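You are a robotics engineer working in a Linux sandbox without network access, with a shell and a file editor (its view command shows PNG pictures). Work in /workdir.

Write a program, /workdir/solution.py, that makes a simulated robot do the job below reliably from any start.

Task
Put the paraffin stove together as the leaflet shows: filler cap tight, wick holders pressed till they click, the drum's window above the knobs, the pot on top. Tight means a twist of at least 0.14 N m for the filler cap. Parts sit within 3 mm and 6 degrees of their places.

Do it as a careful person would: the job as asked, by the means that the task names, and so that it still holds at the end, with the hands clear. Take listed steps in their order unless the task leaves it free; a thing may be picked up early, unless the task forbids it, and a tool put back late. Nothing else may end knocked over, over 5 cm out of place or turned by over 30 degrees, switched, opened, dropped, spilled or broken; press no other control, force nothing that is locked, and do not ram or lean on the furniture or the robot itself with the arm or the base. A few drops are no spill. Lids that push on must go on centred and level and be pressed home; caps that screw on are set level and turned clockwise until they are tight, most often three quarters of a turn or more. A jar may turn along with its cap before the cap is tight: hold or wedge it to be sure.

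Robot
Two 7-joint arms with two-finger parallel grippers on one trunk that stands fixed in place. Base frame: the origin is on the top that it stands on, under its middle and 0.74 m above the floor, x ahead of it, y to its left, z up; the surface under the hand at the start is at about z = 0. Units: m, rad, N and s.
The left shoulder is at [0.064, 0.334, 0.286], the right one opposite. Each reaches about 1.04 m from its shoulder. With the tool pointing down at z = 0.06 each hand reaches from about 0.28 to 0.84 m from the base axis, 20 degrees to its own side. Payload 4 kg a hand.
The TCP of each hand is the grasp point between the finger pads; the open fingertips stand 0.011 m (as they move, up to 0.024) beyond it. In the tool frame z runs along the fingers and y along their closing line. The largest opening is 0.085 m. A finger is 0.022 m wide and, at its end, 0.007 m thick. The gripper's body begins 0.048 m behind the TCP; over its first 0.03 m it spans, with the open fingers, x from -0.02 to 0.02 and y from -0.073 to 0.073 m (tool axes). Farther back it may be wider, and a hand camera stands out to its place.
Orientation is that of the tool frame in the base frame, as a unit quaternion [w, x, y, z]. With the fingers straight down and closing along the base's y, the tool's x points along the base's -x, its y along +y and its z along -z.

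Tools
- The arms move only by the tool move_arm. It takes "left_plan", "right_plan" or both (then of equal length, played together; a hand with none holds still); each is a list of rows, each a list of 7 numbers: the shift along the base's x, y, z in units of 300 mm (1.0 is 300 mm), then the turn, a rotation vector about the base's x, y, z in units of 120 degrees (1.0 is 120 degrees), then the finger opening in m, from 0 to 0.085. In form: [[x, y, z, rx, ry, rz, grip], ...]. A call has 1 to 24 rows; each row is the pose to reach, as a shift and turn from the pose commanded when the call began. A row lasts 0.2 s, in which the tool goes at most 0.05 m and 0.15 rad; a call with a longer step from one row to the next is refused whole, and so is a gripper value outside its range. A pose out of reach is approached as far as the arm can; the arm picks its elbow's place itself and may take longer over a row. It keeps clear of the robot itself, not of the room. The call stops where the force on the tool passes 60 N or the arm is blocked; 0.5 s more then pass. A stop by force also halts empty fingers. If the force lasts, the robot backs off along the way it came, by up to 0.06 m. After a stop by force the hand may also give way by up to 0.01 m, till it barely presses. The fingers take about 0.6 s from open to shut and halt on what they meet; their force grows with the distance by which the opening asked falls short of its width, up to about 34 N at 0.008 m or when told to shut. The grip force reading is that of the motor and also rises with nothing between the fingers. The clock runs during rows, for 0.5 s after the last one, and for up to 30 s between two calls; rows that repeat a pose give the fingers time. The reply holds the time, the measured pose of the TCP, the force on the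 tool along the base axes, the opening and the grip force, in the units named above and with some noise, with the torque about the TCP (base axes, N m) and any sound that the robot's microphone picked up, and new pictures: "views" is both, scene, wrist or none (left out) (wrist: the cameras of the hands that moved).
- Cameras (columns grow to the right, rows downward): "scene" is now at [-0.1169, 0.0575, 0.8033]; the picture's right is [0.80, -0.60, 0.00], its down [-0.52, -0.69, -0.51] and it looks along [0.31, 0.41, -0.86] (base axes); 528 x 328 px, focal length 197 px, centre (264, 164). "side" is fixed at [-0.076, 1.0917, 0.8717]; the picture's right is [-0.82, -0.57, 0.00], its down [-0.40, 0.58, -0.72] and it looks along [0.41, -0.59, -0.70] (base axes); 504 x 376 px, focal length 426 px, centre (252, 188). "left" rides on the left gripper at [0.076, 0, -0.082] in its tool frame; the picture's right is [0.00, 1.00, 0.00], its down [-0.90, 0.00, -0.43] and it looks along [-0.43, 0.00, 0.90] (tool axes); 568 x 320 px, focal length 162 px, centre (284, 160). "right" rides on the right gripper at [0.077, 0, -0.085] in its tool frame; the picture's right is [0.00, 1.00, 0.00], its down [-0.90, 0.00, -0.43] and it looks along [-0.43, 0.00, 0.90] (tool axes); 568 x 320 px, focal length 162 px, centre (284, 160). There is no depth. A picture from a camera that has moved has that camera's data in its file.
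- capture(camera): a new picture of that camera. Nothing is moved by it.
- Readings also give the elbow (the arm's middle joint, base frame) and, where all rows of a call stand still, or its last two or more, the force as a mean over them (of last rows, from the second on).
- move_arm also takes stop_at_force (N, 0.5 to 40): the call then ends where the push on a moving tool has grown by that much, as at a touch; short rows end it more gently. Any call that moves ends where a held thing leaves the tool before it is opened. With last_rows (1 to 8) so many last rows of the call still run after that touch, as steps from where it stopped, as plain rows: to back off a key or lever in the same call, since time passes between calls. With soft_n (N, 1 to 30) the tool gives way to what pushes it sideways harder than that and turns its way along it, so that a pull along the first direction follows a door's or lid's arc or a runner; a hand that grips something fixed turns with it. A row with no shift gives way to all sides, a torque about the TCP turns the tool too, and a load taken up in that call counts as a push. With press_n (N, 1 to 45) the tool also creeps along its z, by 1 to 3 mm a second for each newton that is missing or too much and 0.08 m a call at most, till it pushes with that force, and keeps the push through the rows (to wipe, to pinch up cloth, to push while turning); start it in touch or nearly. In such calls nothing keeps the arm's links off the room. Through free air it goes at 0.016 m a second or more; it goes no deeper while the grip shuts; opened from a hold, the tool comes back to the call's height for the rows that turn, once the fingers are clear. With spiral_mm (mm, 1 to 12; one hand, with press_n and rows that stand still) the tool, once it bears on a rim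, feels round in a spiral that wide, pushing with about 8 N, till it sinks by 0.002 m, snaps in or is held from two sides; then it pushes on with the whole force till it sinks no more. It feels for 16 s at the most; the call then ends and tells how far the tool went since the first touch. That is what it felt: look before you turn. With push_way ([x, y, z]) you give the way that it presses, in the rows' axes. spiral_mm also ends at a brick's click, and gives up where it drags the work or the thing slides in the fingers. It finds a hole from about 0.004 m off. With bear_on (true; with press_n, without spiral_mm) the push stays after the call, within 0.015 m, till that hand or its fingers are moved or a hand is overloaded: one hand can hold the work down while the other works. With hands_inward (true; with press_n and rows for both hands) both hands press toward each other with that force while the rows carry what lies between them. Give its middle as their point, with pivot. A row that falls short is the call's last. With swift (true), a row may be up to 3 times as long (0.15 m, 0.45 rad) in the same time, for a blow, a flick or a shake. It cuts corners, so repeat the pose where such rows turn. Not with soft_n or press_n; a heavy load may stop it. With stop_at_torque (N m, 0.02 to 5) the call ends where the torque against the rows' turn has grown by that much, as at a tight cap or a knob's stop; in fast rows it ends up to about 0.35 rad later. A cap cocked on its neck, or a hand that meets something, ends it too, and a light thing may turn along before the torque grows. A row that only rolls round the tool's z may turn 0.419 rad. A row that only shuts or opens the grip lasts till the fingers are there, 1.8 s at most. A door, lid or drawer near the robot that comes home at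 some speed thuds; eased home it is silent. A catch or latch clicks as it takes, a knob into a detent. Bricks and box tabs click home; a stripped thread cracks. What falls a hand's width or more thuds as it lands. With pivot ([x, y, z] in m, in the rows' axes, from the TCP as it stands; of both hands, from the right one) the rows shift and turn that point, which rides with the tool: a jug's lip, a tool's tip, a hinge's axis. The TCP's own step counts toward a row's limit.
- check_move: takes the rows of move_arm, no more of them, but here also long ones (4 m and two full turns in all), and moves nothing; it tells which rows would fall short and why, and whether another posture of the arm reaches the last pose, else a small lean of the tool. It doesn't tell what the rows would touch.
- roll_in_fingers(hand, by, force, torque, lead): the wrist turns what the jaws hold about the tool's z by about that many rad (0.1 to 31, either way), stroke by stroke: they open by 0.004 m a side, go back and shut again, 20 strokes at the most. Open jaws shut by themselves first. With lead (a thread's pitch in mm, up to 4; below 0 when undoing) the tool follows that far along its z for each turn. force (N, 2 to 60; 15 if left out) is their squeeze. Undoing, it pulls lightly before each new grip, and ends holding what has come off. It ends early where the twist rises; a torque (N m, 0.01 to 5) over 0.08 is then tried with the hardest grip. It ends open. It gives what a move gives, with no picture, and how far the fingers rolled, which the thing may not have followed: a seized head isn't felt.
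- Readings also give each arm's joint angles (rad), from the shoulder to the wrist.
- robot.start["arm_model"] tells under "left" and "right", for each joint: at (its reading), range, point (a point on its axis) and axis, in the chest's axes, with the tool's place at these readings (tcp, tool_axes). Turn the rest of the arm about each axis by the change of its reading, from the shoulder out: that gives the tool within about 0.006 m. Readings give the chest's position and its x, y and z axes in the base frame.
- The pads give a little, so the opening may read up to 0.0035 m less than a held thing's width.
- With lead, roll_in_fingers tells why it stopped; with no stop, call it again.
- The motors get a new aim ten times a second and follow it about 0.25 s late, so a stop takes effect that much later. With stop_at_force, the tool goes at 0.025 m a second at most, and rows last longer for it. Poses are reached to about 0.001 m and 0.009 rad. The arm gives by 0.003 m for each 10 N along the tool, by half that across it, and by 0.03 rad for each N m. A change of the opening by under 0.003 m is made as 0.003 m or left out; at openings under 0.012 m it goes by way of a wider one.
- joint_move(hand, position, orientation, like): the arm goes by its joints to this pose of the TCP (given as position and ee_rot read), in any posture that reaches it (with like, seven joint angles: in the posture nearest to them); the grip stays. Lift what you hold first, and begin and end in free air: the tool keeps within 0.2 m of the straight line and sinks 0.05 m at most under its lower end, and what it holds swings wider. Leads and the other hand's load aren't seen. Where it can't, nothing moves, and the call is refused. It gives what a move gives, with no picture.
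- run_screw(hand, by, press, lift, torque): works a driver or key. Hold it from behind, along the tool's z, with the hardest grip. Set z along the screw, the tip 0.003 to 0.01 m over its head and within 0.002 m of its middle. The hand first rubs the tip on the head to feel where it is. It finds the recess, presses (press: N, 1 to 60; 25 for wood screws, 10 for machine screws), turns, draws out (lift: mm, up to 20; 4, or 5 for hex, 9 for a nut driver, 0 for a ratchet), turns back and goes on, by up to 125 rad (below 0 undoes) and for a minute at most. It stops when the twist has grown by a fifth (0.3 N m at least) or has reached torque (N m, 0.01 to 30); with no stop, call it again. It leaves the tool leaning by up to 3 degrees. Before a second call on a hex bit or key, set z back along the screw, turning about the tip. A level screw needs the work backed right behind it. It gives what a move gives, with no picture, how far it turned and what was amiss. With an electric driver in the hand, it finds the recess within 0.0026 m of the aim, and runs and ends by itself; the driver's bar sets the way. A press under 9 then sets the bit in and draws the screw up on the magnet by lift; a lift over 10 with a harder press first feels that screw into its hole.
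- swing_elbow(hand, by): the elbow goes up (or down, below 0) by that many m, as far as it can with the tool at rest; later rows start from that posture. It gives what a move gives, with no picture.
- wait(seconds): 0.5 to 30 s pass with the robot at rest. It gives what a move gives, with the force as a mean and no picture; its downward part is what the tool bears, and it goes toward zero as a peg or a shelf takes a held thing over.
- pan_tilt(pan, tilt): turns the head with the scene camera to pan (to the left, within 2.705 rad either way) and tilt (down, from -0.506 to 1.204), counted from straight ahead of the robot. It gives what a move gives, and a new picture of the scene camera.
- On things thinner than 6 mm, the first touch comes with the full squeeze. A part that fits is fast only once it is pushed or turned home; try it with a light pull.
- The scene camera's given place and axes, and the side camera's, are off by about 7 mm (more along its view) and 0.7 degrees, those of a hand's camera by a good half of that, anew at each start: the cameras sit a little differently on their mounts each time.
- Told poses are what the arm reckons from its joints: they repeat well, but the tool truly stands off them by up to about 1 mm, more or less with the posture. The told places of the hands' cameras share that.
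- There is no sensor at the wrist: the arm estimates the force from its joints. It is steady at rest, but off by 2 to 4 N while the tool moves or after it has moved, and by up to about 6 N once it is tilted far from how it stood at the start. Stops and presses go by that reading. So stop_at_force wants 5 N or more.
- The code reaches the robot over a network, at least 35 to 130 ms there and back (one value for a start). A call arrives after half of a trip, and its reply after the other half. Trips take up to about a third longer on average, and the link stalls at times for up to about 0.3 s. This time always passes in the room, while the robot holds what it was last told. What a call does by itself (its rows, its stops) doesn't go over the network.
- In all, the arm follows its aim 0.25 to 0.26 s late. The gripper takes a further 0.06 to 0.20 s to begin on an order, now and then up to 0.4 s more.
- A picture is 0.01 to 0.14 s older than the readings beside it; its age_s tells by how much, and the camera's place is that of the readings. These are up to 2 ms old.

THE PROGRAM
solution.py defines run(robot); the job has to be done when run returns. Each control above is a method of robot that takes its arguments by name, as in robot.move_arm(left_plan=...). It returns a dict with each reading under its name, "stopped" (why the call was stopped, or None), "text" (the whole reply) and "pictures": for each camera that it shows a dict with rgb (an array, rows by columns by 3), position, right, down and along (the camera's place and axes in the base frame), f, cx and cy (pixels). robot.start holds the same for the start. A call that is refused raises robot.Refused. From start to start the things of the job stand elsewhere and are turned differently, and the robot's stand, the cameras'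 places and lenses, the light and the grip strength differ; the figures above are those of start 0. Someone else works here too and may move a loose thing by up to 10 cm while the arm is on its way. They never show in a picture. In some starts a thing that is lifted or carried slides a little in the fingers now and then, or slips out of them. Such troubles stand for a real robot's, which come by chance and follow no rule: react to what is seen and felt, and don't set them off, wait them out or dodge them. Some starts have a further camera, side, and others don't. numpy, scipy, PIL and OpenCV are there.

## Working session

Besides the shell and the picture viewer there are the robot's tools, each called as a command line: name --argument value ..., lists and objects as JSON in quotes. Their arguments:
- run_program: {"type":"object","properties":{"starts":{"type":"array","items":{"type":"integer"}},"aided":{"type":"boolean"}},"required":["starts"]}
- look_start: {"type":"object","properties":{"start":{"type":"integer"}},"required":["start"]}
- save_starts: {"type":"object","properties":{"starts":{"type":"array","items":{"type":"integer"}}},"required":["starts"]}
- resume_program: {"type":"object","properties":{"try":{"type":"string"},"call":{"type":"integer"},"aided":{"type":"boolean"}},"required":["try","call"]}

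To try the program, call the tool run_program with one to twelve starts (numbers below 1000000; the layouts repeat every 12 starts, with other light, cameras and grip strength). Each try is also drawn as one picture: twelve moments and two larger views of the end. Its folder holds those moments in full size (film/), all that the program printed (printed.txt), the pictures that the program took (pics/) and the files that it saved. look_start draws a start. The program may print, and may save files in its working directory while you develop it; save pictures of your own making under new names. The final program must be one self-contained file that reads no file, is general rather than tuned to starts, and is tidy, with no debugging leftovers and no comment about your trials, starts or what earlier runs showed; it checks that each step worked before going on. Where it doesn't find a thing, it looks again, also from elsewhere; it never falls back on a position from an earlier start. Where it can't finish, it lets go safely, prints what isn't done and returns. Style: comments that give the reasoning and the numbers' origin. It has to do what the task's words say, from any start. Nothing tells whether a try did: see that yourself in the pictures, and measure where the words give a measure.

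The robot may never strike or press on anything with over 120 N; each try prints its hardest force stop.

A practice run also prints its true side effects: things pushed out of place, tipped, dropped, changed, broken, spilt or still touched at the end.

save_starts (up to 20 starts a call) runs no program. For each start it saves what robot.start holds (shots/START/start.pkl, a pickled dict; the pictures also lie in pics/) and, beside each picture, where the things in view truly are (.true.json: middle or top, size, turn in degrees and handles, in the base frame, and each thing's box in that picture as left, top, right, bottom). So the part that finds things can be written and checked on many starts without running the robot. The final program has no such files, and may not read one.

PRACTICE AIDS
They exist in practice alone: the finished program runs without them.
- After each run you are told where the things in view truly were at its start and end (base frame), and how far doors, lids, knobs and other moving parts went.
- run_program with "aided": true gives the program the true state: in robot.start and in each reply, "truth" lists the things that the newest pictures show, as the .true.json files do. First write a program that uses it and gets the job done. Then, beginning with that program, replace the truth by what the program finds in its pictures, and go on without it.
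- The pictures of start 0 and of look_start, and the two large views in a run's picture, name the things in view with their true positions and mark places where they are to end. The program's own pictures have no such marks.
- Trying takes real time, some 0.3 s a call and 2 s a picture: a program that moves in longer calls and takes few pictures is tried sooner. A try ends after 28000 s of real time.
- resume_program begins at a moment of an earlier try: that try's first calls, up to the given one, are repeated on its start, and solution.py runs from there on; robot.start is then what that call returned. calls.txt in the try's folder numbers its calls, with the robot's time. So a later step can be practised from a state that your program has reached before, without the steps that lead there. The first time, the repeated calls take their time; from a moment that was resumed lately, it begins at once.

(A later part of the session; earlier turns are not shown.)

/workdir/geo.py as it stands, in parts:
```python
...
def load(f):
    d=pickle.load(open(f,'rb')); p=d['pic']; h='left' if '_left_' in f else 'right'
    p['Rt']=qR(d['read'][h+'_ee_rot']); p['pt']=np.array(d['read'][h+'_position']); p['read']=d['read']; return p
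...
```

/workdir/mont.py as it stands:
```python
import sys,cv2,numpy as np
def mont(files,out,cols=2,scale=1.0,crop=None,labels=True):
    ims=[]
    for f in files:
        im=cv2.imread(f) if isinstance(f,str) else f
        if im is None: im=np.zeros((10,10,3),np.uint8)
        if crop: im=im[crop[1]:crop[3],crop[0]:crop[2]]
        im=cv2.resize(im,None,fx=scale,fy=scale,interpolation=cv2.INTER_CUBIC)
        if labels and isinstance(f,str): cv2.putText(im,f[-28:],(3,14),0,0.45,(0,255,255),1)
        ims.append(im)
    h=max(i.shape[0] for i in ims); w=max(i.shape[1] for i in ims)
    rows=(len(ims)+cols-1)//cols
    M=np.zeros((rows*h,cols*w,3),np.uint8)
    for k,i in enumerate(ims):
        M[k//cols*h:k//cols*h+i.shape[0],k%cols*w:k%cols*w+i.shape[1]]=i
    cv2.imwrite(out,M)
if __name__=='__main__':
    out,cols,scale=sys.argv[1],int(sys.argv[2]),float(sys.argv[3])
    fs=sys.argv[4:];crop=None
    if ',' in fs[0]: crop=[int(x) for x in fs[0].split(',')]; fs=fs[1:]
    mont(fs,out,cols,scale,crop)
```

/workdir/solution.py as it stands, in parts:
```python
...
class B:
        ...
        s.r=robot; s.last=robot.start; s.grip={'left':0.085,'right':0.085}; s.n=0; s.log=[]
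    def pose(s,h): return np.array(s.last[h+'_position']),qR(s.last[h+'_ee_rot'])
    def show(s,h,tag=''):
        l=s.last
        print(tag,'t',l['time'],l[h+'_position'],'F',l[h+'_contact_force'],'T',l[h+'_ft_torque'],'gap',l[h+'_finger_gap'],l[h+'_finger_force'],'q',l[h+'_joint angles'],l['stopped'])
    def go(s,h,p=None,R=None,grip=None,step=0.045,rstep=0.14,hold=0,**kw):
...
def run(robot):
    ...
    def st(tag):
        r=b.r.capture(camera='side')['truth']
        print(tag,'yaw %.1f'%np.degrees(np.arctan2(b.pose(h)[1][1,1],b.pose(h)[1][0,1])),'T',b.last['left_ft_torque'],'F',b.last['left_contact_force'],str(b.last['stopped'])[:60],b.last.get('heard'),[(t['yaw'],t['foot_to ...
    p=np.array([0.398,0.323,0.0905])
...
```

```bash
mkdir -p /workdir/src && cd /workdir
cat > src/a_vision.py <<'E'
"""Puts the paraffin stove together in the leaflet's order.

Every thing has a model of its edges.  A hand's camera fits these models to
its pictures: on the trays, in the fingers and on the stove.  A planner picks
the hand, turn and lean that reach a part and its seat without touching
anything else.  Units are m, rad and N; poses are 4 x 4 matrices.
"""
import cv2
import numpy as np
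from scipy.spatial.transform import Rotation

UP = np.array([0.0, 0.0, 1.0])
rad = np.radians
norm = np.linalg.norm


class Trouble(Exception):
    """A step did not work; the text says what was seen or felt."""


# ---------------------------------------------------------------- poses

def pose(place=(0, 0, 0), turn=(0, 0, 0)):
    """The pose at a place, turned by a rotation vector."""
    T = np.eye(4)
    T[:3, :3] = cv2.Rodrigues(np.array(turn, float))[0]
    T[:3, 3] = place
    return T


def upright(place, yaw=0.0):
    return pose(place, (0, 0, yaw))


def inv(T):
    return np.linalg.inv(T)


def apply(T, points):
    return points @ T[:3, :3].T + T[:3, 3]


def yaw_of(T):
    return np.arctan2(T[1, 0] - T[0, 1], T[0, 0] + T[1, 1])


def tilt_of(T):
    return np.arccos(np.clip(T[2, 2], -1, 1))


def turn_of(T):
    return Rotation.from_matrix(T[:3, :3]).as_rotvec()


def wrap(angle, period=2 * np.pi):
    return (angle + period / 2) % period - period / 2


def radial(angle):
    angle = np.asarray(angle, float)
    return np.stack([np.cos(angle), np.sin(angle), 0 * angle], -1)


def unit(v):
    return v / np.maximum(norm(v, axis=-1, keepdims=True), 1e-12)


def grid(*axes):
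    return np.stack(np.meshgrid(*axes, indexing="ij"), -1).reshape(-1, len(axes))


def span(half, step):
    n = int(round(half / step))
    return np.arange(-n, n + 1) * step


# ---------------------------------------------------------------- shapes

# An edge's contrast: weights on (red, green, blue) whose sum is larger inside
# the edge than outside.  ANY is for edges whose sign depends on the light.
ANY = np.zeros(3)
LIGHT = np.array([0.58, 0.58, 0.58])
WHITE = np.array([0.3, 0.3, 0.9])
BRASS = np.array([1.0, 0.0, -0.6])      # against enamel, even in a highlight
NO_BLUE = np.array([0.3, 0.0, -1.1])    # brass against tray and table
TEAL = np.array([-1.2, 0.3, 0.3])


class Shape:
    """The edges and the bulk of a thing, in its own frame (origin at its foot).

    lathes: turned bodies as (x, y, bore, outline's contrast, [(r, z), ...]),
        the outer profile from the foot up.
    rings: level circles that show as edges, (x, y, r, z, contrast).
    lines: other edges, (points, outward directions, contrast, test); the test
        tells from the direction to the eye where a point shows.
    """

    def __init__(self, lathes, rings, lines=(), bulk=()):
        self.lathes, self.rings, self.lines = lathes, rings, lines
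        solids = list(bulk)
        for x, y, bore, _, profile in lathes:
            for (r0, z0), (r1, z1) in zip(profile, profile[1:]):
                n = 1 + int(abs(r1 - r0) / 0.003)
                r, z = np.linspace(r0, r1, n + 1), np.linspace(z0, z1, n + 1)
                solids += [(x, y, bore, min(r[i:i + 2]), z[i], z[i + 1]) for i in range(n) if z1 > z0]
        self.solids = np.array(solids)      # upright tubes: x, y, inner r, outer r, foot, top
        self.radius = (norm(self.solids[:, :2], axis=1) + self.solids[:, 3]).max()
        self.height = self.solids[:, 5].max()

    def edges(self, eye, step):
        """Rows of (point, tangent, outward direction, contrast) as seen from the eye."""
        rows = [np.zeros((0, 12))]

        def add(point, tangent, out, contrast):
            rows.append(np.hstack(np.broadcast_arrays(point, tangent, out, contrast)))

        def circle(r):
            n = max(16, int(2 * np.pi * r / step))
            return radial(np.arange(n) * 2 * np.pi / n)

        for x, y, r, z, contrast in self.rings:
            out = circle(r)
            add([x, y, z] + r * out, np.cross(UP, out), out, contrast)
        for x, y, _, contrast, profile in self.lathes:
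            if contrast is None:
                continue
            e = eye - [x, y, 0]
            below = (0.0, -1.0)
            for (r0, z0), (r1, z1) in zip(profile, profile[1:]):
                face = (z1 - z0, r0 - r1)   # the band's normal: outward and upward parts
                # A corner of the profile is outline where one of its two faces looks at the eye.
                out = circle(r0)
                front = [nr * (out @ e - r0) + nz * (e[2] - z0) > 0 for nr, nz in (below, face)]
                out = out[front[0] != front[1]]
                add([x, y, z0] + r0 * out, np.cross(UP, out), out, contrast)
                below = face
                # The band itself is outline along the two lines where the view grazes it.
                cosine = (r0 - face[1] / max(face[0], 1e-9) * (e[2] - z0)) / max(norm(e[:2]), 1e-9)
                n = int((z1 - z0) / step + 0.5)
                if abs(cosine) < 0.9 and n:
                    t = (np.arange(n)[:, None] + 0.5) / n
                    for out in radial(np.arctan2(e[1], e[0]) + np.arccos(cosine) * np.array([-1, 1])):
                        along = (r1 - r0) * out + (z1 - z0) * UP
                        add([x, y, z0] + r0 * out + t * along, unit(along), out, contrast)
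        for points, out, contrast, test in self.lines:
            keep = test(unit(eye - points), points, out) & (np.arange(len(points)) % max(1, round(step / 0.001)) == 0)
            add(points[keep], unit(np.gradient(points, axis=0))[keep], out[keep], contrast)
        return np.vstack(rows)

    def hides(self, points, eye):
        """Which of the points have some of this body between them and the eye."""
        x, y, inner, outer, foot, top = self.solids.T[:, :, None]
        ray = eye - points
        rise = np.where(np.abs(ray[:, 2]) < 1e-6, 1e-6, ray[:, 2])
        ends = (foot + 3e-4 - points[:, 2]) / rise, (top - 3e-4 - points[:, 2]) / rise
        t0, t1 = np.maximum(np.minimum(*ends), 0), np.minimum(np.maximum(*ends), 1)
        px, py = points[:, 0] - x, points[:, 1] - y
        nearest = -(px * ray[:, 0] + py * ray[:, 1]) / np.maximum((ray[:, :2] ** 2).sum(1), 1e-12)
        r0, r1, least = (np.hypot(px + t * ray[:, 0], py + t * ray[:, 1])
                         for t in (t0, t1, np.clip(nearest, t0, np.maximum(t0, t1))))
        return ((t1 > t0) & (least < outer - 3e-4) & (np.maximum(r0, r1) > inner + 3e-4)).any(0)

    def distance(self, points):
        """How far the points (of any array shape) lie outside this body."""
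        best = np.full(points.shape[:-1], np.inf)
        for x, y, inner, outer, foot, top in self.solids:
            r = np.hypot(points[..., 0] - x, points[..., 1] - y)
            side = np.maximum(r - outer, inner - r) if inner else r - outer
            level = np.maximum(points[..., 2] - top, foot - points[..., 2])
            outside = np.hypot(np.maximum(side, 0), np.maximum(level, 0))
            best = np.minimum(best, outside + np.minimum(np.maximum(side, level), 0))
        return best


def stretch(a, b):
    """Points a millimetre apart from a to b."""
    return np.linspace(a, b, int(norm(np.subtract(b, a)) / 0.001) + 2)


# All sizes below were measured on close pictures of the things.
TUBES = 0.037 * radial(rad([90, 210, 330]))
NECK = np.array([0.126, 0.0, 0.0])


def tank_shape(x0=-0.091, x1=0.159, half=0.088, corner=0.03, top=0.048):
    """Origin under the middle of the brass ring, x toward the filler neck, knobs at -y."""
    centres = np.array([[x1 - corner, half - corner, top], [x0 + corner, half - corner, top],
                        [x0 + corner, corner - half, top], [x1 - corner, corner - half, top]])
    points, outs = [], []
    for i, centre in enumerate(centres):
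        arc = radial(rad(90 * i + np.linspace(1, 89, 46)))
        side = stretch(centre, centres[(i + 1) % 4])
        outs += [arc, np.tile(radial(rad(90 * i + 90)), (len(side), 1))]
        points += [centre + corner * arc, side + corner * outs[-1]]
    # The top's border is a sharp edge only where the wall under it faces away.
    border = (np.vstack(points), np.vstack(outs), TEAL, lambda eye, _, out: (eye * out).sum(1) < -0.05)
    lathes = [(x, y, 0, BRASS, [(0.010, 0.062), (0.010, 0.078)]) for x, y, _ in TUBES]
    lathes += [(0, 0, 0.062, None, [(0.0645, 0.05), (0.0645, 0.0605)]),
               (NECK[0], 0, 0, None, [(0.016, 0.05), (0.016, 0.0604), (0.010, 0.0604), (0.010, 0.072)])]
    rings = [(0, 0, 0.0645, 0.0605, BRASS), (0, 0, 0.062, 0.0605, -BRASS),
             (NECK[0], 0, 0.010, 0.072, BRASS), (NECK[0], 0, 0.016, 0.0604, BRASS)]
    rings += [(x, y, 0.010, 0.078, BRASS) for x, y, _ in TUBES]
    bulk = [(x, y, 0, corner, 0, top) for x, y, _ in centres]
    bulk += [(x, 0, 0, half, 0, top) for x in (x0 + half, x1 - half)]
    return Shape(lathes, rings, [border], bulk)


def drum_shape(width=0.025, low=0.025, high=0.06):
    """The window's two dark panes lie at -y; they are `width` to each side, from `low` to `high`."""
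    def on_wall(a, b):
        s, z = stretch(a, b).T
        return 0.070 * radial(s / 0.070 - np.pi / 2) + z[:, None] * UP

    def facing(eye, points, _):
        return (eye * unit(points * [1, 1, 0])).sum(1) > 0.2

    lines = []
    for sign, z in ((-1, low), (1, high)):
        side = on_wall((sign * width, low), (sign * width, high))
        level = on_wall((-width, z), (width, z))
        lines += [(side, sign * unit(np.cross(UP, side)), -LIGHT, facing),
                  (level, np.tile(sign * UP, (len(level), 1)), -LIGHT, facing)]
    return Shape([(0, 0, 0.066, ANY, [(0.070, 0), (0.070, 0.110)])],
                 [(0, 0, 0.070, 0.110, LIGHT), (0, 0, 0.066, 0.110, -LIGHT)], lines)


def grate_shape(half=0.003, hub=0.018, inner=0.056):
    """A ring whose lip sinks into the drum, and six spokes, one of them along x."""
    lines = []
    for k in range(6):
        for sign in (-1, 1):
            out = sign * radial(rad(60 * k + 90))
            points = stretch(0.024 * radial(rad(60 * k)), 0.050 * radial(rad(60 * k))) + half * out + 0.022 * UP
            lines.append((points, np.tile(out, (len(points), 1)), -LIGHT,
                          lambda eye, _, out: (eye * out).sum(1) < 0.03))
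    return Shape([(0, 0, inner, -LIGHT, [(0.064, 0), (0.064, 0.009), (0.072, 0.009), (0.072, 0.022)])],
                 [(0, 0, 0.072, 0.022, -LIGHT), (0, 0, inner, 0.022, ANY), (0, 0, hub, 0.022, ANY)],
                 lines, [(0, 0, 0, hub, 0.012, 0.022)])


SHAPES = {
    "tank": tank_shape(),
    "wick holder": Shape(
        [(0, 0, 0.012, NO_BLUE, [(0.020, 0), (0.020, 0.005), (0.0155, 0.008), (0.0155, 0.030)]),
         (0, 0, 0.012, None, [(0.0155, 0.030), (0.0155, 0.036)])],
        [(0, 0, 0.0155, 0.036, WHITE), (0, 0, 0.012, 0.036, -WHITE)]),
    "filler cap": Shape(
        [(0, 0, 0, NO_BLUE, [(0.0165, 0), (0.0165, 0.018), (0.0145, 0.021)])],
        [(0, 0, 0.0145, 0.021, ANY)]),
    "flame cap": Shape(
        [(0, 0, 0, ANY, [(0.0205, 0), (0.0205, 0.054), (0.0195, 0.055)])],
        [(0, 0, 0.0195, 0.055, ANY)]),
    "drum": drum_shape(),
    "grate": grate_shape(),
    "pot": Shape(
        [(0, 0, 0, -LIGHT, [(0.027, 0), (0.036, 0.015), (0.039, 0.035), (0.035, 0.055), (0.027, 0.07), (0.027, 0.095)]),
         (0, 0, 0, None, [(0.008, 0.095), (0.008, 0.108)])],
        [(0, 0, 0.027, 0.095, ANY), (0, 0, 0.008, 0.108, ANY)]),
}


def finger_tip(gap):
    """How far the fingertips stand beyond the TCP: they swing on links of 0.057 m."""
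    return np.sqrt(0.057 ** 2 - (gap / 2 - 0.005) ** 2) - 0.032


def finger_boxes(gap):
    """The fingers and the palm as boxes (low corner, high corner) in the tool frame."""
    y, tip = gap / 2, finger_tip(gap)
    one = [((-0.011, y, tip - 0.038), (0.011, y + 0.008, tip)),
           ((-0.0135, y, tip - 0.06), (0.0135, y + 0.026, tip - 0.036)),
           ((-0.02, min(y, 0.02), -0.10), (0.02, max(y + 0.033, 0.064), tip - 0.048))]
    other = [((a[0], -b[1], a[2]), (b[0], -a[1], b[2])) for a, b in one]
    return np.array(one + other + [((-0.0375, -0.043, -0.13), (0.0375, 0.043, -0.066))])


class Thing:
    """A thing in the room.  It stands free, or rides on a parent: a hand or the tank."""

    def __init__(self, kind, local, parent=None):
        self.kind, self.shape, self.local, self.parent = kind, SHAPES[kind], local, parent

    @property
    def pose(self):
        return self.local if self.parent is None else self.parent.pose @ self.local

    @pose.setter
    def pose(self, T):
        self.local = T if self.parent is None else inv(self.parent.pose) @ T

    @property
    def place(self):
        return self.pose[:3, 3]

    def attach(self, parent):
        T = self.pose
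        self.parent = parent
        self.pose = T


# ---------------------------------------------------------------- pictures

def told_pose(picture):
    T = np.eye(4)
    T[:3] = np.array([picture[k] for k in ("right", "down", "along", "position")]).T
    T[:3, :3] = Rotation.from_matrix(T[:3, :3]).as_matrix()
    return T


def sample(image, pixels):
    """The image's values at pixel positions of any array shape; zero outside."""
    flat = pixels.reshape(-1, 2).astype(np.float32)
    padded = np.resize(flat, (-(-len(flat) // 1024) or 1, 1024, 2))
    values = cv2.remap(image, padded, None, cv2.INTER_LINEAR)
    return values.reshape((-1,) + image.shape[2:])[:len(flat)].reshape(pixels.shape[:-1] + image.shape[2:])


class View:
    """One picture.  That of a hand's camera takes its pose from the tool and the mount."""

    def __init__(self, picture, hand=None):
        self.rgb = cv2.GaussianBlur(np.asarray(picture["rgb"], np.float32), (0, 0), 0.5)
        self.f, self.centre = picture["f"], np.array([picture["cx"], picture["cy"]]) - 0.5
        self.hand, self.base = hand, told_pose(picture) if hand is None else hand.pose
        self.open = np.zeros(self.rgb.shape[:2], np.float32)      # 1 where the room shows
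        self.open[4:-4, 4:-4] = 1
        if hand is not None:
            margin = 0.002 if hand.calibrated else 0.012
            for low, high in finger_boxes(hand.gap):
                corners = grid(*np.array([low - margin, high + margin]).T)
                corners[:, 2] = np.maximum(corners[:, 2], -0.085)   # keeps them ahead of the lens
                outline = cv2.convexHull(self.project(apply(self.base, corners)).astype(np.int32))
                cv2.fillConvexPoly(self.open, outline, 0)

    @property
    def pose(self):
        return self.base if self.hand is None else self.base @ self.hand.mount

    @property
    def eye(self):
        return self.pose[:3, 3]

    def project(self, points):
        seen = apply(inv(self.pose), points)
        pixels = seen[..., :2] / np.maximum(seen[..., 2:], 0.005) * self.f + self.centre
        return np.where(seen[..., 2:] > 0.005, pixels, -1e4)

    def shows(self, points):
        return sample(self.open, self.project(points)) > 0.99

    def colour(self, material):
        """1 where the picture has that material's colour.  Ratios ignore light and shade."""
        r, g, b = cv2.GaussianBlur(self.rgb, (0, 0), 0.7).transpose(2, 0, 1) + 1
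        r, b = r / g, b / g
        tests = {
            "table": lambda: (r > 0.68) & (r < 0.92) & (b > 0.72) & (b < 0.96) & (g > 35),
            "tray": lambda: (r > 0.98) & (r < 1.2) & (b > 0.64) & (b < 0.88) & (g > 35),
            "teal": lambda: (r < 0.62) & (b > 0.7) & (b < 1.15) & (g > 30),
            "brass": lambda: (r > 0.9) & (b < 0.62),
            "grey": lambda: (r > 0.84) & (r < 1.08) & (b > 0.87) & (b < 1.2),
            "dark": lambda: (r > 0.8) & (r < 1.1) & (b > 0.87) & (b < 1.25) & (g < 135),
        }
        return tests[material]().astype(np.float32) * self.open


class Edges:
    """The edge points of some things that a view should show, in the base frame."""

    def __init__(self, view, group, things, spacing=2.0):
        rows = []
        for thing in group:
            T = thing.pose
            eye = apply(inv(T), view.eye)
            e = thing.shape.edges(eye, spacing * norm(eye - thing.shape.height * UP) / view.f)
            rows.append(np.hstack([apply(T, e[:, :3]), e[:, 3:6] @ T[:3, :3].T, e[:, 6:9] @ T[:3, :3].T, e[:, 9:]]))
        rows = np.vstack(rows)
        rows = rows[view.shows(rows[:, :3])]
        for thing in things:
            back = inv(thing.pose)
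            rows = rows[~thing.shape.hides(apply(back, rows[:, :3]), apply(back, view.eye))]
        self.view, self.points, self.contrast = view, rows[:, :3], rows[:, 9:]
        self.pixels = view.project(self.points)
        self.along = unit(view.project(self.points + 1e-4 * rows[:, 3:6]) - self.pixels)
        across = self.along[:, ::-1] * [1, -1]
        outward = view.project(self.points + 1e-4 * rows[:, 6:9]) - self.pixels
        self.across = across * np.sign((outward * across).sum(1, keepdims=True) + 1e-12)

    def strength(self, step):
        """A colour step (inside less outside; edge points first) in the sense expected."""
        contrast = self.contrast.reshape((len(step),) + (1,) * (step.ndim - 2) + (3,))
        return np.where(contrast.any(-1), (step * contrast).sum(-1), norm(step, axis=-1))

    def score(self, motions):
        """For each motion of the things, how many points then lie on a fitting edge."""
        moved = np.einsum("mij,nj->nmi", motions[:, :3, :3], self.points) + motions[:, :3, 3]
        pixels = self.view.project(moved)
        across, along = (sample(self.view.rgb, pixels - d[:, None]) - sample(self.view.rgb, pixels + d[:, None])
                         for d in (self.across, self.along))
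        fits = np.clip((self.strength(across) - norm(along, axis=-1)) / 30, 0, 1)
        return (fits * sample(self.view.open, pixels)).sum(0)

    def match(self, reach):
        """For each point, how many pixels outward the picture's edge lies, and how strong it is."""
        t = span(reach + 1, 0.5)
        line = self.pixels[:, None] + self.across[:, None] * t[:, None]
        profile = sum(sample(self.view.rgb, line + k * self.along[:, None]) for k in (-1, 0, 1)) / 3
        g, t = self.strength(profile[:, :-2] - profile[:, 2:]), t[2:-2]
        a, b, c = g[:, :-2], g[:, 1:-1], g[:, 2:]
        rank = np.where((b >= a) & (b > c), b * np.exp(-(t / reach) ** 2), 0)
        best = np.arange(len(g)), rank.argmax(1)
        a, b, c = a[best], b[best], c[best]
        return t[best[1]] + 0.25 * (a - c) / np.minimum(a - 2 * b + c, -1e-6), np.where(rank[best] > 0, b, 0)


def riders(thing, things):
    return [thing] + [t for t in things if t.parent is thing]


def search(thing, things, views, moves):
    """Applies that one of the moves (shift and turn, in its own frame) which fits the views best."""
    T = thing.pose
    motions = np.array([T @ pose(m[:3], m[3:]) @ inv(T) for m in moves])
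    score = np.zeros(len(moves))
    for view in views:
        edges = Edges(view, riders(thing, things), things, spacing=4.0)
        if len(edges.points):
            score += edges.score(motions)
    thing.pose = motions[score.argmax()] @ T


def fit(thing, things, views, slack, hand=None, reaches=(3, 2, 1.5, 1.5)):
    """Moves the thing, with what rides on it, till its edges lie on those in the views.

    slack: how far it is expected to be off, as shift and turn in its own frame (0: fixed).
    With a hand, the mount of that hand's camera is fitted too.
    Returns, for each view, the share of the edge points that found an edge, and their number.
    """
    sigma = np.r_[slack, [0.008] * 3 + [0.012] * 3 if hand else [0] * 6]
    free = np.flatnonzero(sigma)
    first, mount, x = thing.pose, hand and hand.mount, np.zeros(12)

    def put(x):
        thing.pose = first @ pose(x[:3], x[3:6])
        if hand:
            hand.mount = mount @ pose(x[6:9], x[9:])

    for reach in reaches:
        found = [e for e in (Edges(v, riders(thing, things), things) for v in views) if len(e.points)]
        if not found:
            break
        own = [apply(inv(thing.pose), e.points) for e in found]
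        offset, strength = np.hstack([e.match(reach) for e in found])

        def shifts(x):
            put(x)
            return np.hstack([((e.view.project(apply(thing.pose, p)) - e.pixels) * e.across).sum(1)
                              for e, p in zip(found, own)])

        J = np.array([shifts(x + 1e-5 * np.eye(12)[i]) / 1e-5 for i in free]).T
        step = np.zeros(len(free))
        for _ in range(6):      # Gauss-Newton with Cauchy weights, so that wrong matches count little
            w = np.clip((strength - 4) / 20, 0, 1) / (1 + ((offset - J @ step) / (0.3 * reach)) ** 2)
            step = np.linalg.solve(J.T * w @ J + np.diag(sigma[free] ** -2.0),
                                   J.T * w @ offset - x[free] / sigma[free] ** 2)
        x[free] += step
        put(x)
    return [support(riders(thing, things), things, view) for view in views]


def support(group, things, view):
    """The share of the group's visible edge points that lie on an edge, and their number."""
    edges = Edges(view, group, things)
    if not len(edges.points):
        return 0.0, 0
    offset, strength = edges.match(2.5)
    return np.mean((np.abs(offset) < 0.9) & (strength > 7)), len(offset)
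E
cat > dv.py <<'E'
"dev helpers for the vision module"
import pickle,glob,sys
exec(open('/workdir/src/a_vision.py').read())
from mont import mont
class H:
    def __init__(s,mount): s.mount=mount; s.calibrated=True
def rd_pose(rd,h):
    q=rd[h+'_ee_rot'];T=np.eye(4);T[:3,:3]=Rotation.from_quat(q[1:]+q[:1]).as_matrix();T[:3,3]=rd[h+'_position'];return T
def loadv(pat,hand):
    out=[]
    for f in sorted(glob.glob(pat)):
        d=pickle.load(open(f,'rb'));h='left' if '_left_' in f else 'right'
        hand.pose=rd_pose(d['read'],h);hand.gap=d['read'][h+'_finger_gap']
        if hand.mount is None: hand.mount=inv(hand.pose)@told_pose(d['pic'])
        v=View(d['pic'],hand);v.name=f;v.raw=d['pic']['rgb'];out.append(v)
    return out
def draw(view,group,things,size=400,mask=False,text=''):
    e=Edges(view,group,things)
    if len(e.points)==0 : return np.zeros((size,size,3),np.uint8)
    lo,hi=e.pixels.min(0),e.pixels.max(0);c=(lo+hi)/2;half=max((hi-lo).max()/2*1.15+6,20);s=size/2/half
    M=np.array([[s,0,size/2-s*c[0]],[0,s,size/2-s*c[1]]])
    src=np.clip(255*(view.rgb/255)**0.8,0,255)
    if mask: src=src+(1-view.open[...,None])*np.array([0,0,70])
    im=np.ascontiguousarray(np.clip(cv2.warpAffine(src,M,(size,size),flags=cv2.INTER_CUBIC),0,255).astype(np.uint8)[:,:,::-1])
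    o,g=e.match(2.5)
    for u,a,b in zip(e.pixels,o,g):
        p=M@np.r_[u,1];cv2.circle(im,tuple(np.round(p*16).astype(int)),16,(0,0,255) if abs(a)<0.9 and b>7 else (255,0,255),-1,cv2.LINE_AA,4)
    cv2.putText(im,text,(3,14),0,0.45,(0,255,255),1)
    return im
E
cat > t_cal.py <<'E'
from dv import *
import time
h=H(None);h.calibrated=False
V=loadv('runs/005_start0/p0*.pkl',h)[5:13]
t=Thing('tank',upright((0.414,0.5027,0),-1.794))
m0=h.mount.copy()
h.mount=m0@pose((0.0045,-0.004,-0.0117),(-0.003,0.012,-0.002))
t0=time.time()
print(fit(t,[t],V,[.02,.02,0,0,0,.1],hand=h,reaches=(5,4,3,2,1.5,1.5)),time.time()-t0)
print(t.place,yaw_of(t.pose),h.mount[:3,3],(inv(m0)@h.mount)[:3,3],turn_of(inv(m0)@h.mount))
pickle.dump(h.mount,open('v/mount0.pkl','wb'))
h.calibrated=True
V=loadv('runs/005_start0/p0*.pkl',h)
ims=[draw(v,[t],[t],520,True) for v in V[6:12]]
mont(ims,'v/a.png',3)
ims=[]
for v in V[13:18]+loadv('runs/008_start0/p016*.pkl',h):
    im=np.clip(255*(v.rgb/255)**0.6,0,255).astype(np.uint8)[:,:,::-1].copy()
    cs,_=cv2.findContours(v.open.astype(np.uint8),cv2.RETR_LIST,cv2.CHAIN_APPROX_NONE);cv2.drawContours(im,cs,-1,(0,0,255),1);ims.append(im)
mont(ims,'v/b.png',3)
E
python3 t_cal.py
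```

```text
[(np.float64(0.6730038022813688), 789), (np.float64(0.762936221419976), 831), (np.float64(0.7877604166666666), 768), (np.float64(0.6886543535620053), 379), (np.float64(0.562200956937799), 418), (np.float64(0.546875), 320), (np.float64(0.8866666666666667), 300), (np.float64(0.5986842105263158), 152)] 0.1867358684539795
[0.41487501 0.50108097 0.        ] -1.8037883486850839 [ 0.08332527  0.00543709 -0.09281797] [ 0.00444536 -0.00176248 -0.01189926] [0.00469564 0.00743386 0.00354933]
```

View /workdir/v/a.png

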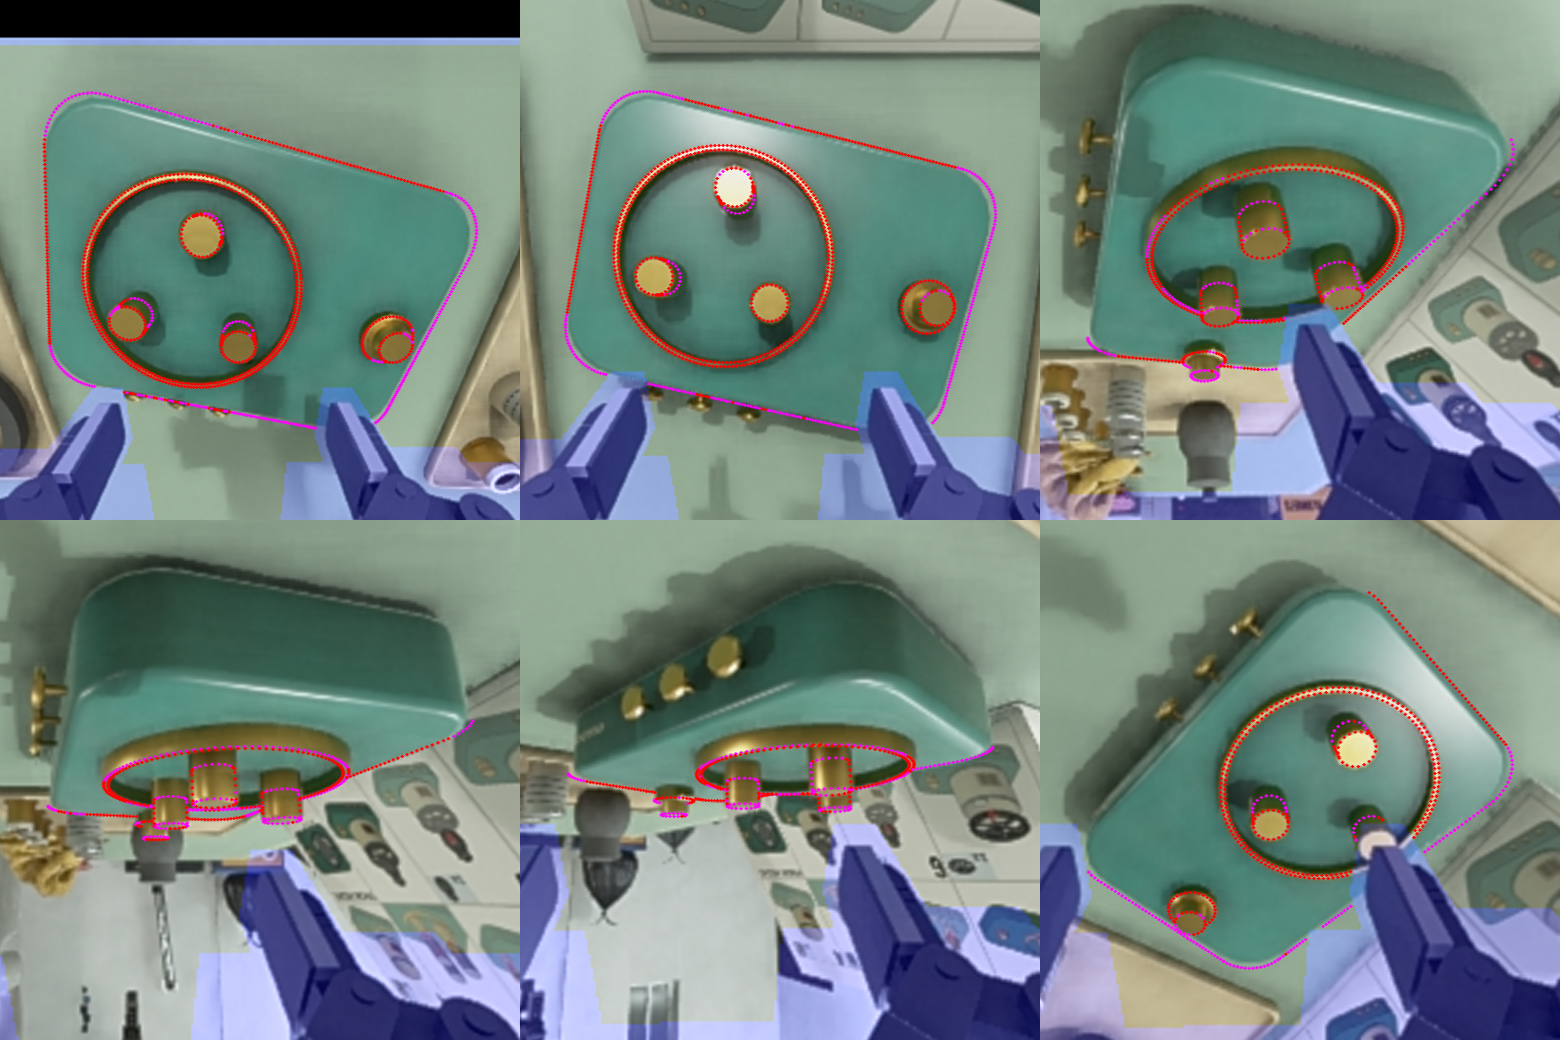

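View /workdir/v/b.png

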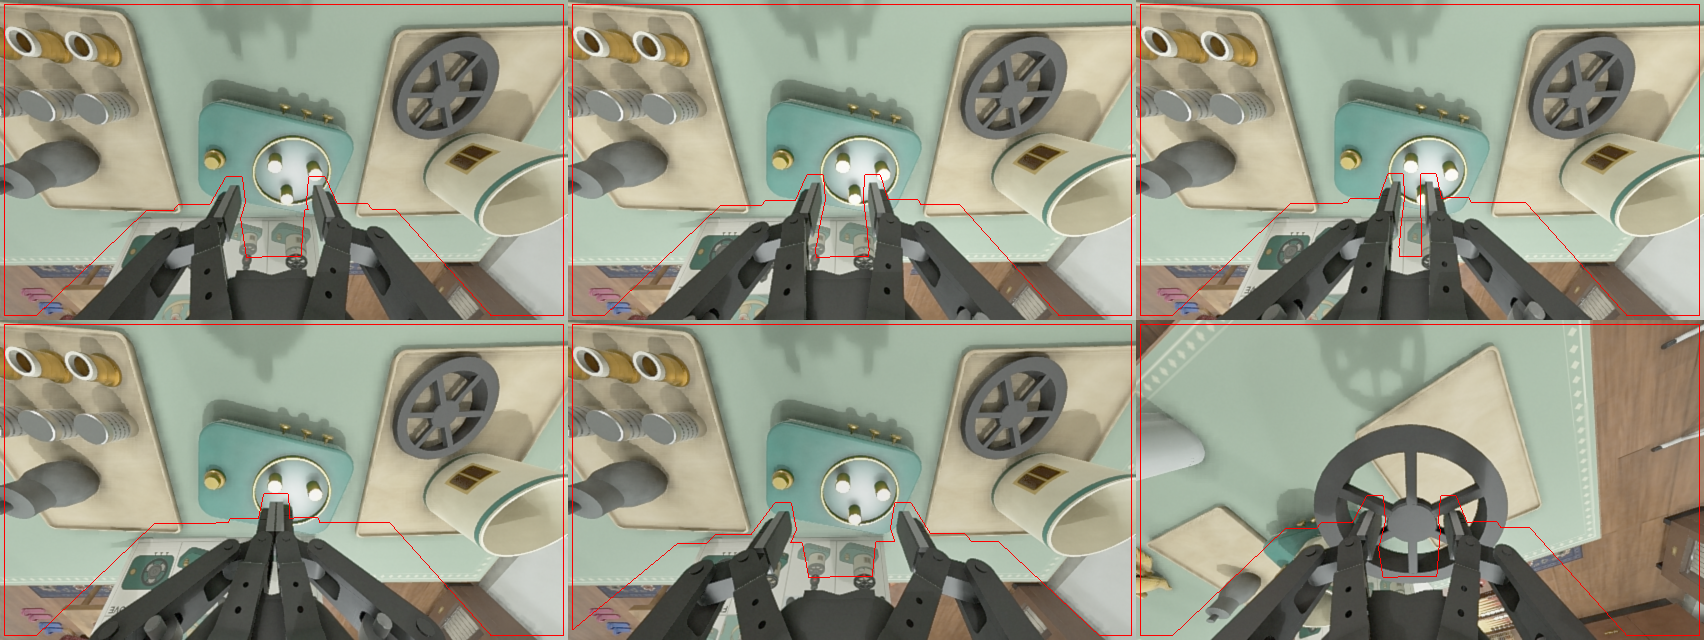

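```bash
cd /workdir && cat > t_shape.py <<'E'
from dv import *
from scipy.spatial import cKDTree
from scipy.optimize import least_squares
h=H(pickle.load(open('v/mount0.pkl','rb')))
def tune(build,P,free,items,rounds=(3,2.5,2,1.5,1.5),hand=None,sig=0.003):
    "items: list of (thing, views, slack)"
    P0=dict(P)
    for L in rounds:
        D=[]
        for t,vs,sl in items:
            t.shape=build(**P); fit(t,[t],vs,sl,hand=hand,reaches=(L,L))
            for v in vs:
                e=Edges(v,[t],[t])
                if len(e.points)==0: continue
                o,g=e.match(L);k=g>7
                D.append((t,v,(e.pixels+e.across*o[:,None])[k],e.across[k],np.c_[e.pixels,3*e.across,5*e.contrast][k],np.minimum(g[k]/25,1)))
        def res(x):
            Q=dict(P);Q.update(zip(free,x));sh=build(**Q);out=[]
            for t,v,tg,n,key,w in D:
                t.shape=sh;e=Edges(v,[t],[],spacing=0.5)
                j=cKDTree(np.c_[e.pixels,3*e.across,5*e.contrast]).query(key)[1]
                out.append(((e.pixels[j]-tg)*e.across[j]).sum(1)*w)
            return np.concatenate(out+[[(Q[k]-P0[k])/sig for k in free]])
        x=np.array([P[k] for k in free]);r=res(x)
        J=np.array([(res(x+1e-4*np.eye(len(x))[i])-r)/1e-4 for i in range(len(x))]).T
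        J[np.abs(J)>4000]=0
        d=np.zeros(len(x))
        for _ in range(6):
            w=1/(1+((r+J@d)/(0.3*L))**2);w[-len(x):]=1
            d=-np.linalg.solve(J.T*w@J,J.T*w@r)
        P.update(zip(free,x+d))
    for t,vs,sl in items: t.shape=build(**P)
    print({k:round(float(v),4) for k,v in P.items()},'mad',round(np.median(np.abs(r)),2))
    return P
def show(items,out,cols=5,size=330):
    ims=[]
    for t,vs,sl in items:
        print(' ',t.kind,np.round(t.place,4),round(np.degrees(yaw_of(t.pose)),1),round(np.degrees(tilt_of(t.pose)),1))
        for v in vs: ims.append(draw(v,[t],[t],size,text='%.2f %d'%support([t],[t],v)))
    mont(ims[:cols*4],out,cols)
def L(run,*ns): return [v for n in ns for v in loadv(f'runs/{run}_start0/p{n:03d}*.pkl',h)]
XY=[.005,.005,0,0,0,0]
if __name__=='__main__':
    t=Thing('tank',upright((0.4149,0.5011,0),-1.8038))
    V=loadv('runs/005_start0/p0*.pkl',h)[5:13]
    items=[(t,V[:3]+V[6:]+V[3:6],[.01,.01,0,0,0,.1])]
    P=tune(tank_shape,dict(x0=-0.0895,x1=0.157,half=0.086,corner=0.034,top=0.047),['x0','x1','half','corner','top'],items,hand=h)
    print(h.mount[:3,3]); pickle.dump(h.mount,open('v/mount0.pkl','wb'))
    show(items,'v/a.png',4,400)
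E
sed -i 's/lathes = \[(x, y, 0, BRASS, \[(0.010, 0.062), (0.010, 0.078)\])/lathes = [(x, y, 0, None, [(0.010, 0.05), (0.010, 0.078)])/' src/a_vision.py; python3 t_shape.py; grep -i "truth\|tank" runs/006_start0/printed.txt | head -5; python3 - <<'E'
import pickle,glob
for f in sorted(glob.glob('/workdir/runs/00[678]_start0/p0*.pkl')):
    if any(k in f for k in('hover','look','after','drumon','three')):
        r=pickle.load(open(f,'rb'))['read'];print(f[14:17],f[25:-4],r['left_position'],end='; ')
E
```

```text
{'x0': -0.0909, 'x1': 0.1569, 'half': 0.0867, 'corner': 0.0349, 'top': 0.0473} mad 0.16
[ 0.08396822  0.00509299 -0.092079  ]
  tank [0.4149 0.501  0.    ] -103.0 0.0
006 p001_left_wickhover [0.2286, 0.0908, 0.1088]; 006 p008_left_wickafter [0.4538, 0.4424, 0.1437]; 006 p009_left_wickhover [0.2341, 0.1592, 0.1084]; 006 p016_left_wickafter [0.4038, 0.4817, 0.1512]; 006 p017_left_wickhover [0.2393, 0.2267, 0.1086]; 006 p024_left_wickafter [0.3913, 0.4177, 0.1444]; 006 p025_left_fillhover [0.2602, 0.0322, 0.1036]; 006 p032_left_fillafter [0.3962, 0.3238, 0.1721]; 007 p001_left_three [0.4028, 0.4808, 0.1769]; 007 p002_left_fillhover [0.2606, 0.0311, 0.1038]; 007 p009_left_fillafter [0.398, 0.3229, 0.1607]; 007 p010_left_flamehover [0.3024, 0.0854, 0.1216]; 007 p017_left_flameafter [0.4532, 0.4429, 0.1705]; 007 p018_left_flamehover [0.3073, 0.1562, 0.1222]; 007 p025_left_flameafter [0.4028, 0.4834, 0.1707]; 007 p026_left_flamehover [0.3115, 0.2256, 0.1217]; 007 p033_left_flameafter [0.3937, 0.4194, 0.1716]; 008 p001_left_drumlook [0.361, 0.7203, 0.2492]; 008 p002_left_drumlook [0.3595, 0.7597, 0.1608]; 008 p003_left_drumlook [0.36, 0.7199, 0.2492]; 008 p004_left_drumhover [0.4263, 0.7759, 0.1807]; 008 p011_left_drumafter [0.3572, 0.415, 0.225]; 008 p012_left_drumon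 [0.3598, 0.5507, 0.2495]; 008 p013_left_gratehover [0.292, 0.7362, 0.1021]; 008 p020_left_grateafter [0.4177, 0.4487, 0.2481]; 008 p021_left_potlook [0.3523, 0.2094, 0.161]; 008 p022_left_pothover [0.4051, 0.1086, 0.1709]; 008 p029_left_potafter [0.4168, 0.4494, 0.3377]; 
```

View /workdir/v/a.png

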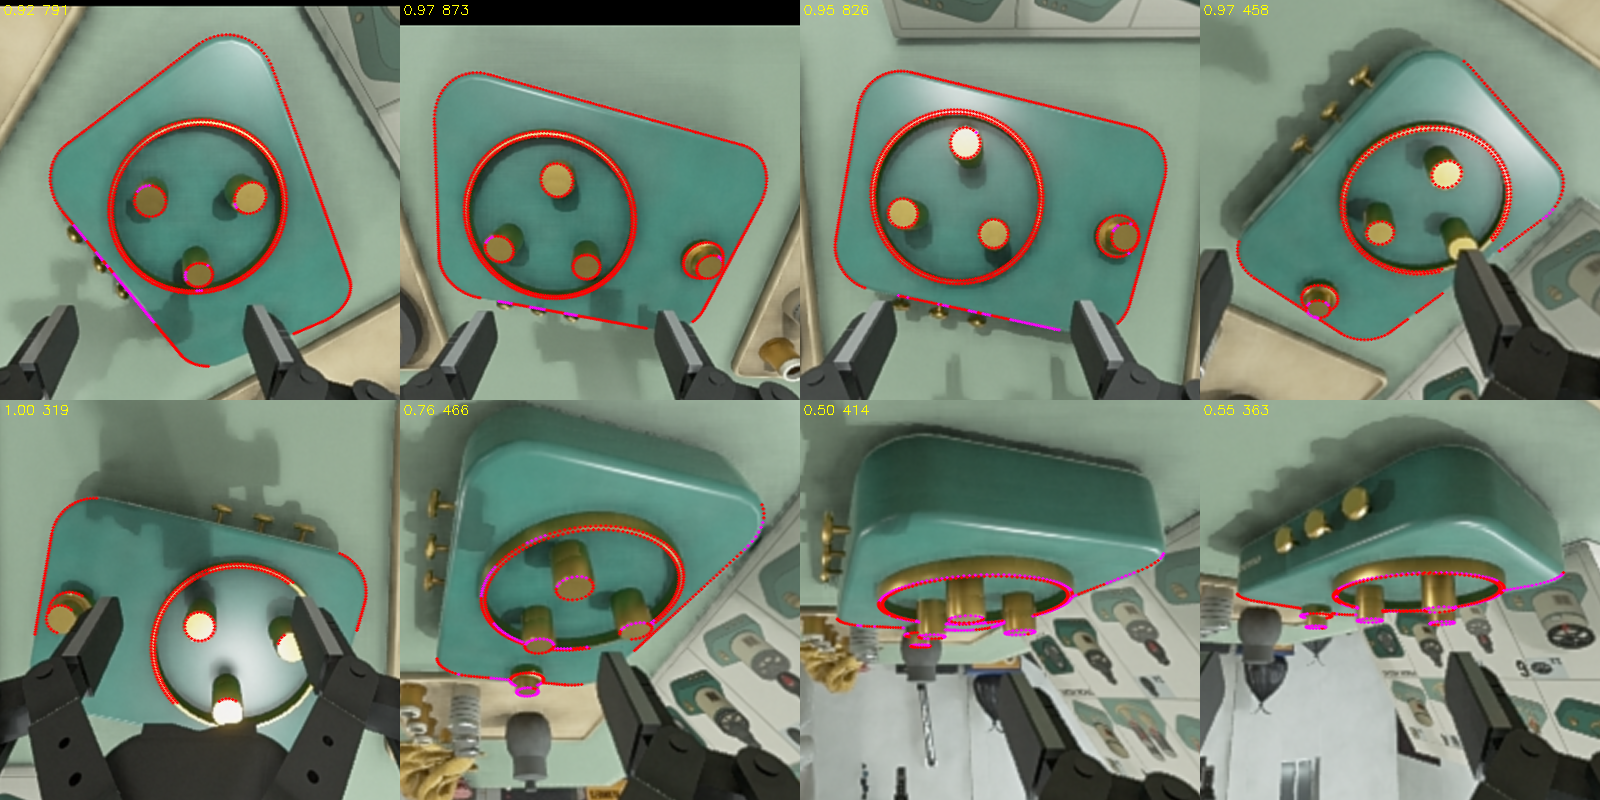

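```bash
cd /workdir && sed -i 's/def tank_shape(x0=-0.091, x1=0.159, half=0.088, corner=0.03, top=0.048)/def tank_shape(x0=-0.091, x1=0.157, half=0.0867, corner=0.035, top=0.0473)/' src/a_vision.py && cat > t_shape2.py <<'E'
from t_shape import *
import json
T={}
for f in glob.glob('shots/0/pics/*.true.json'):
    d=json.load(open(f))
    for t in (d if isinstance(d,list) else d['things']): T.setdefault(t['name'],set()).add((t['centre'][0],t['centre'][1],t.get('yaw')))
print({k:sorted(v) for k,v in T.items() if 'tray' not in k})
def th(kind,x,y,z=0.006,yaw=0): return Thing(kind,upright((x,y,z),rad(yaw)))
hs=sorted(T['wick holder'],key=lambda a:a[1]);fs=sorted(T['flame cap'],key=lambda a:a[1])
def holder(fr,fz,cz,br,bz,wo,wi): return Shape([(0,0,wi,NO_BLUE,[(fr,0),(fr,fz),(br,cz),(br,bz)]),(0,0,wi,None,[(wo,bz),(wo,0.036)])],[(0,0,wo,0.036,WHITE),(0,0,wi,0.036,-WHITE)])
A=[(th('wick holder',*hs[0][:2]),L('006',1,2),XY),(th('wick holder',*hs[1][:2]),L('006',1,2,4,9,10),XY),(th('wick holder',*hs[2][:2]),L('006',1,9,10,17),XY)]
tune(holder,dict(fr=.02,fz=.004,cz=.007,br=.0155,bz=.03,wo=.0155,wi=.012),['fr','fz','br','wo','wi'],A)
def filler(r,z,rt): return Shape([(0,0,0,NO_BLUE,[(r,0),(r,z),(rt,0.021)])],[(0,0,rt,0.021,ANY)])
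B=[(th('filler cap',*list(T['filler cap'])[0][:2]),L('007',2,3)+L('006',1,25),XY)]
tune(filler,dict(r=.0165,z=.018,rt=.0145),['r','z','rt'],B)
def flame(r,z,rt): return Shape([(0,0,0,ANY,[(r,0),(r,z),(rt,0.055)])],[(0,0,rt,0.055,ANY)])
C=[(th('flame cap',*fs[0][:2]),L('007',10,11),XY),(th('flame cap',*fs[1][:2]),L('007',10,11,18)+L('006',1),XY)]
tune(flame,dict(r=.0205,z=.0535,rt=.0195),['r','rt'],C)
show([(t,v[:4],s) for t,v,s in A[:2]+B+C],'v/a.png',6,290)
def pot(r0,r1,z1,r2,z2,r3,z3,rn,zn,rl,zl,rk): return Shape([(0,0,0,-LIGHT,[(r0,0),(r1,z1),(r2,z2),(r3,z3),(rn,zn),(rl,zl)]),(0,0,0,None,[(rk,zl),(rk,0.108)])],[(0,0,rl,zl,ANY),(0,0,rk,0.108,ANY)])
D=[(th('pot',*list(T['stone dizi pot'])[0][:2]),L('008',21,22,23)+L('007',13,18,10),XY)]
P=dict(r0=.027,r1=.036,z1=.015,r2=.039,z2=.035,r3=.035,z3=.055,rn=.027,zn=.07,rl=.027,zl=.095,rk=.008)
tune(pot,P,list(P),D,rounds=(5,4,3,2,2,1.5,1.5),sig=0.001)
d=list(T['stove drum'])[0];E=[(th('drum',d[0],d[1],yaw=d[2]),L('008',2,3,4)+L('005',14),[.005,.005,0,0,0,.05])]
tune(drum_shape,dict(width=.022,low=.022,high=.05),['width','low','high'],E,rounds=(6,5,4,3,2,1.5,1.5))
d=list(T['pot grate'])[0];F=[(th('grate',d[0],d[1],yaw=d[2]),L('008',13,14,3)+L('005',14),[.005,.005,0,0,0,.05])]
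tune(grate_shape,dict(half=.003,hub=.018,inner=.056),['half','hub','inner'],F)
show(D+E+F,'v/b.png',5,340)
E
python3 t_shape2.py
```

```text
{'stove tank': [(0.342, 0.464, -102.0)], 'flame cap': [(0.303, 0.086, -93.0), (0.307, 0.156, -93.0), (0.311, 0.225, -93.0)], 'stove drum': [(0.426, 0.844, -38.0)], 'pot grate': [(0.291, 0.737, -88.0)], 'stone dizi pot': [(0.405, 0.108, -93.0)], 'wick holder': [(0.229, 0.09, -93.0), (0.232, 0.16, -93.0), (0.236, 0.229, -93.0)], 'filler cap': [(0.26, 0.031, -93.0)], 'yellow t-shirt': [(0.201, -0.159, None)], 'stove leaflet': [(0.662, 0.355, -89.0)]}
{'fr': 0.0204, 'fz': 0.0048, 'cz': 0.007, 'br': 0.016, 'bz': 0.03, 'wo': 0.0151, 'wi': 0.0117} mad 0.17
{'r': 0.0164, 'z': 0.0177, 'rt': 0.0143} mad 0.29
{'r': 0.0205, 'z': 0.0535, 'rt': 0.0199} mad 0.36
  wick holder [0.2289 0.0893 0.006 ] 0.0 0.0
  wick holder [0.2329 0.1593 0.006 ] 0.0 0.0
  filler cap [0.26   0.0293 0.006 ] 0.0 0.0
  flame cap [0.3035 0.0852 0.006 ] 0.0 0.0
  flame cap [0.3072 0.1546 0.006 ] 0.0 0.0
{'r0': 0.0274, 'r1': 0.0365, 'z1': 0.0143, 'r2': 0.0388, 'z2': 0.0335, 'r3': 0.0342, 'z3': 0.0538, 'rn': 0.0257, 'zn': 0.0698, 'rl': 0.0269, 'zl': 0.0921, 'rk': 0.0089} mad 0.15
{'width': 0.0211, 'low': 0.0332, 'high': 0.0651} mad 0.31
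{'half': 0.0036, 'hub': 0.0187, 'inner': 0.0568} mad 0.15
  pot [0.4051 0.1077 0.006 ] 0.0 0.0
  drum [0.427 0.844 0.006] -38.4 0.0
  grate [0.292  0.7365 0.006 ] -88.5 0.0
```

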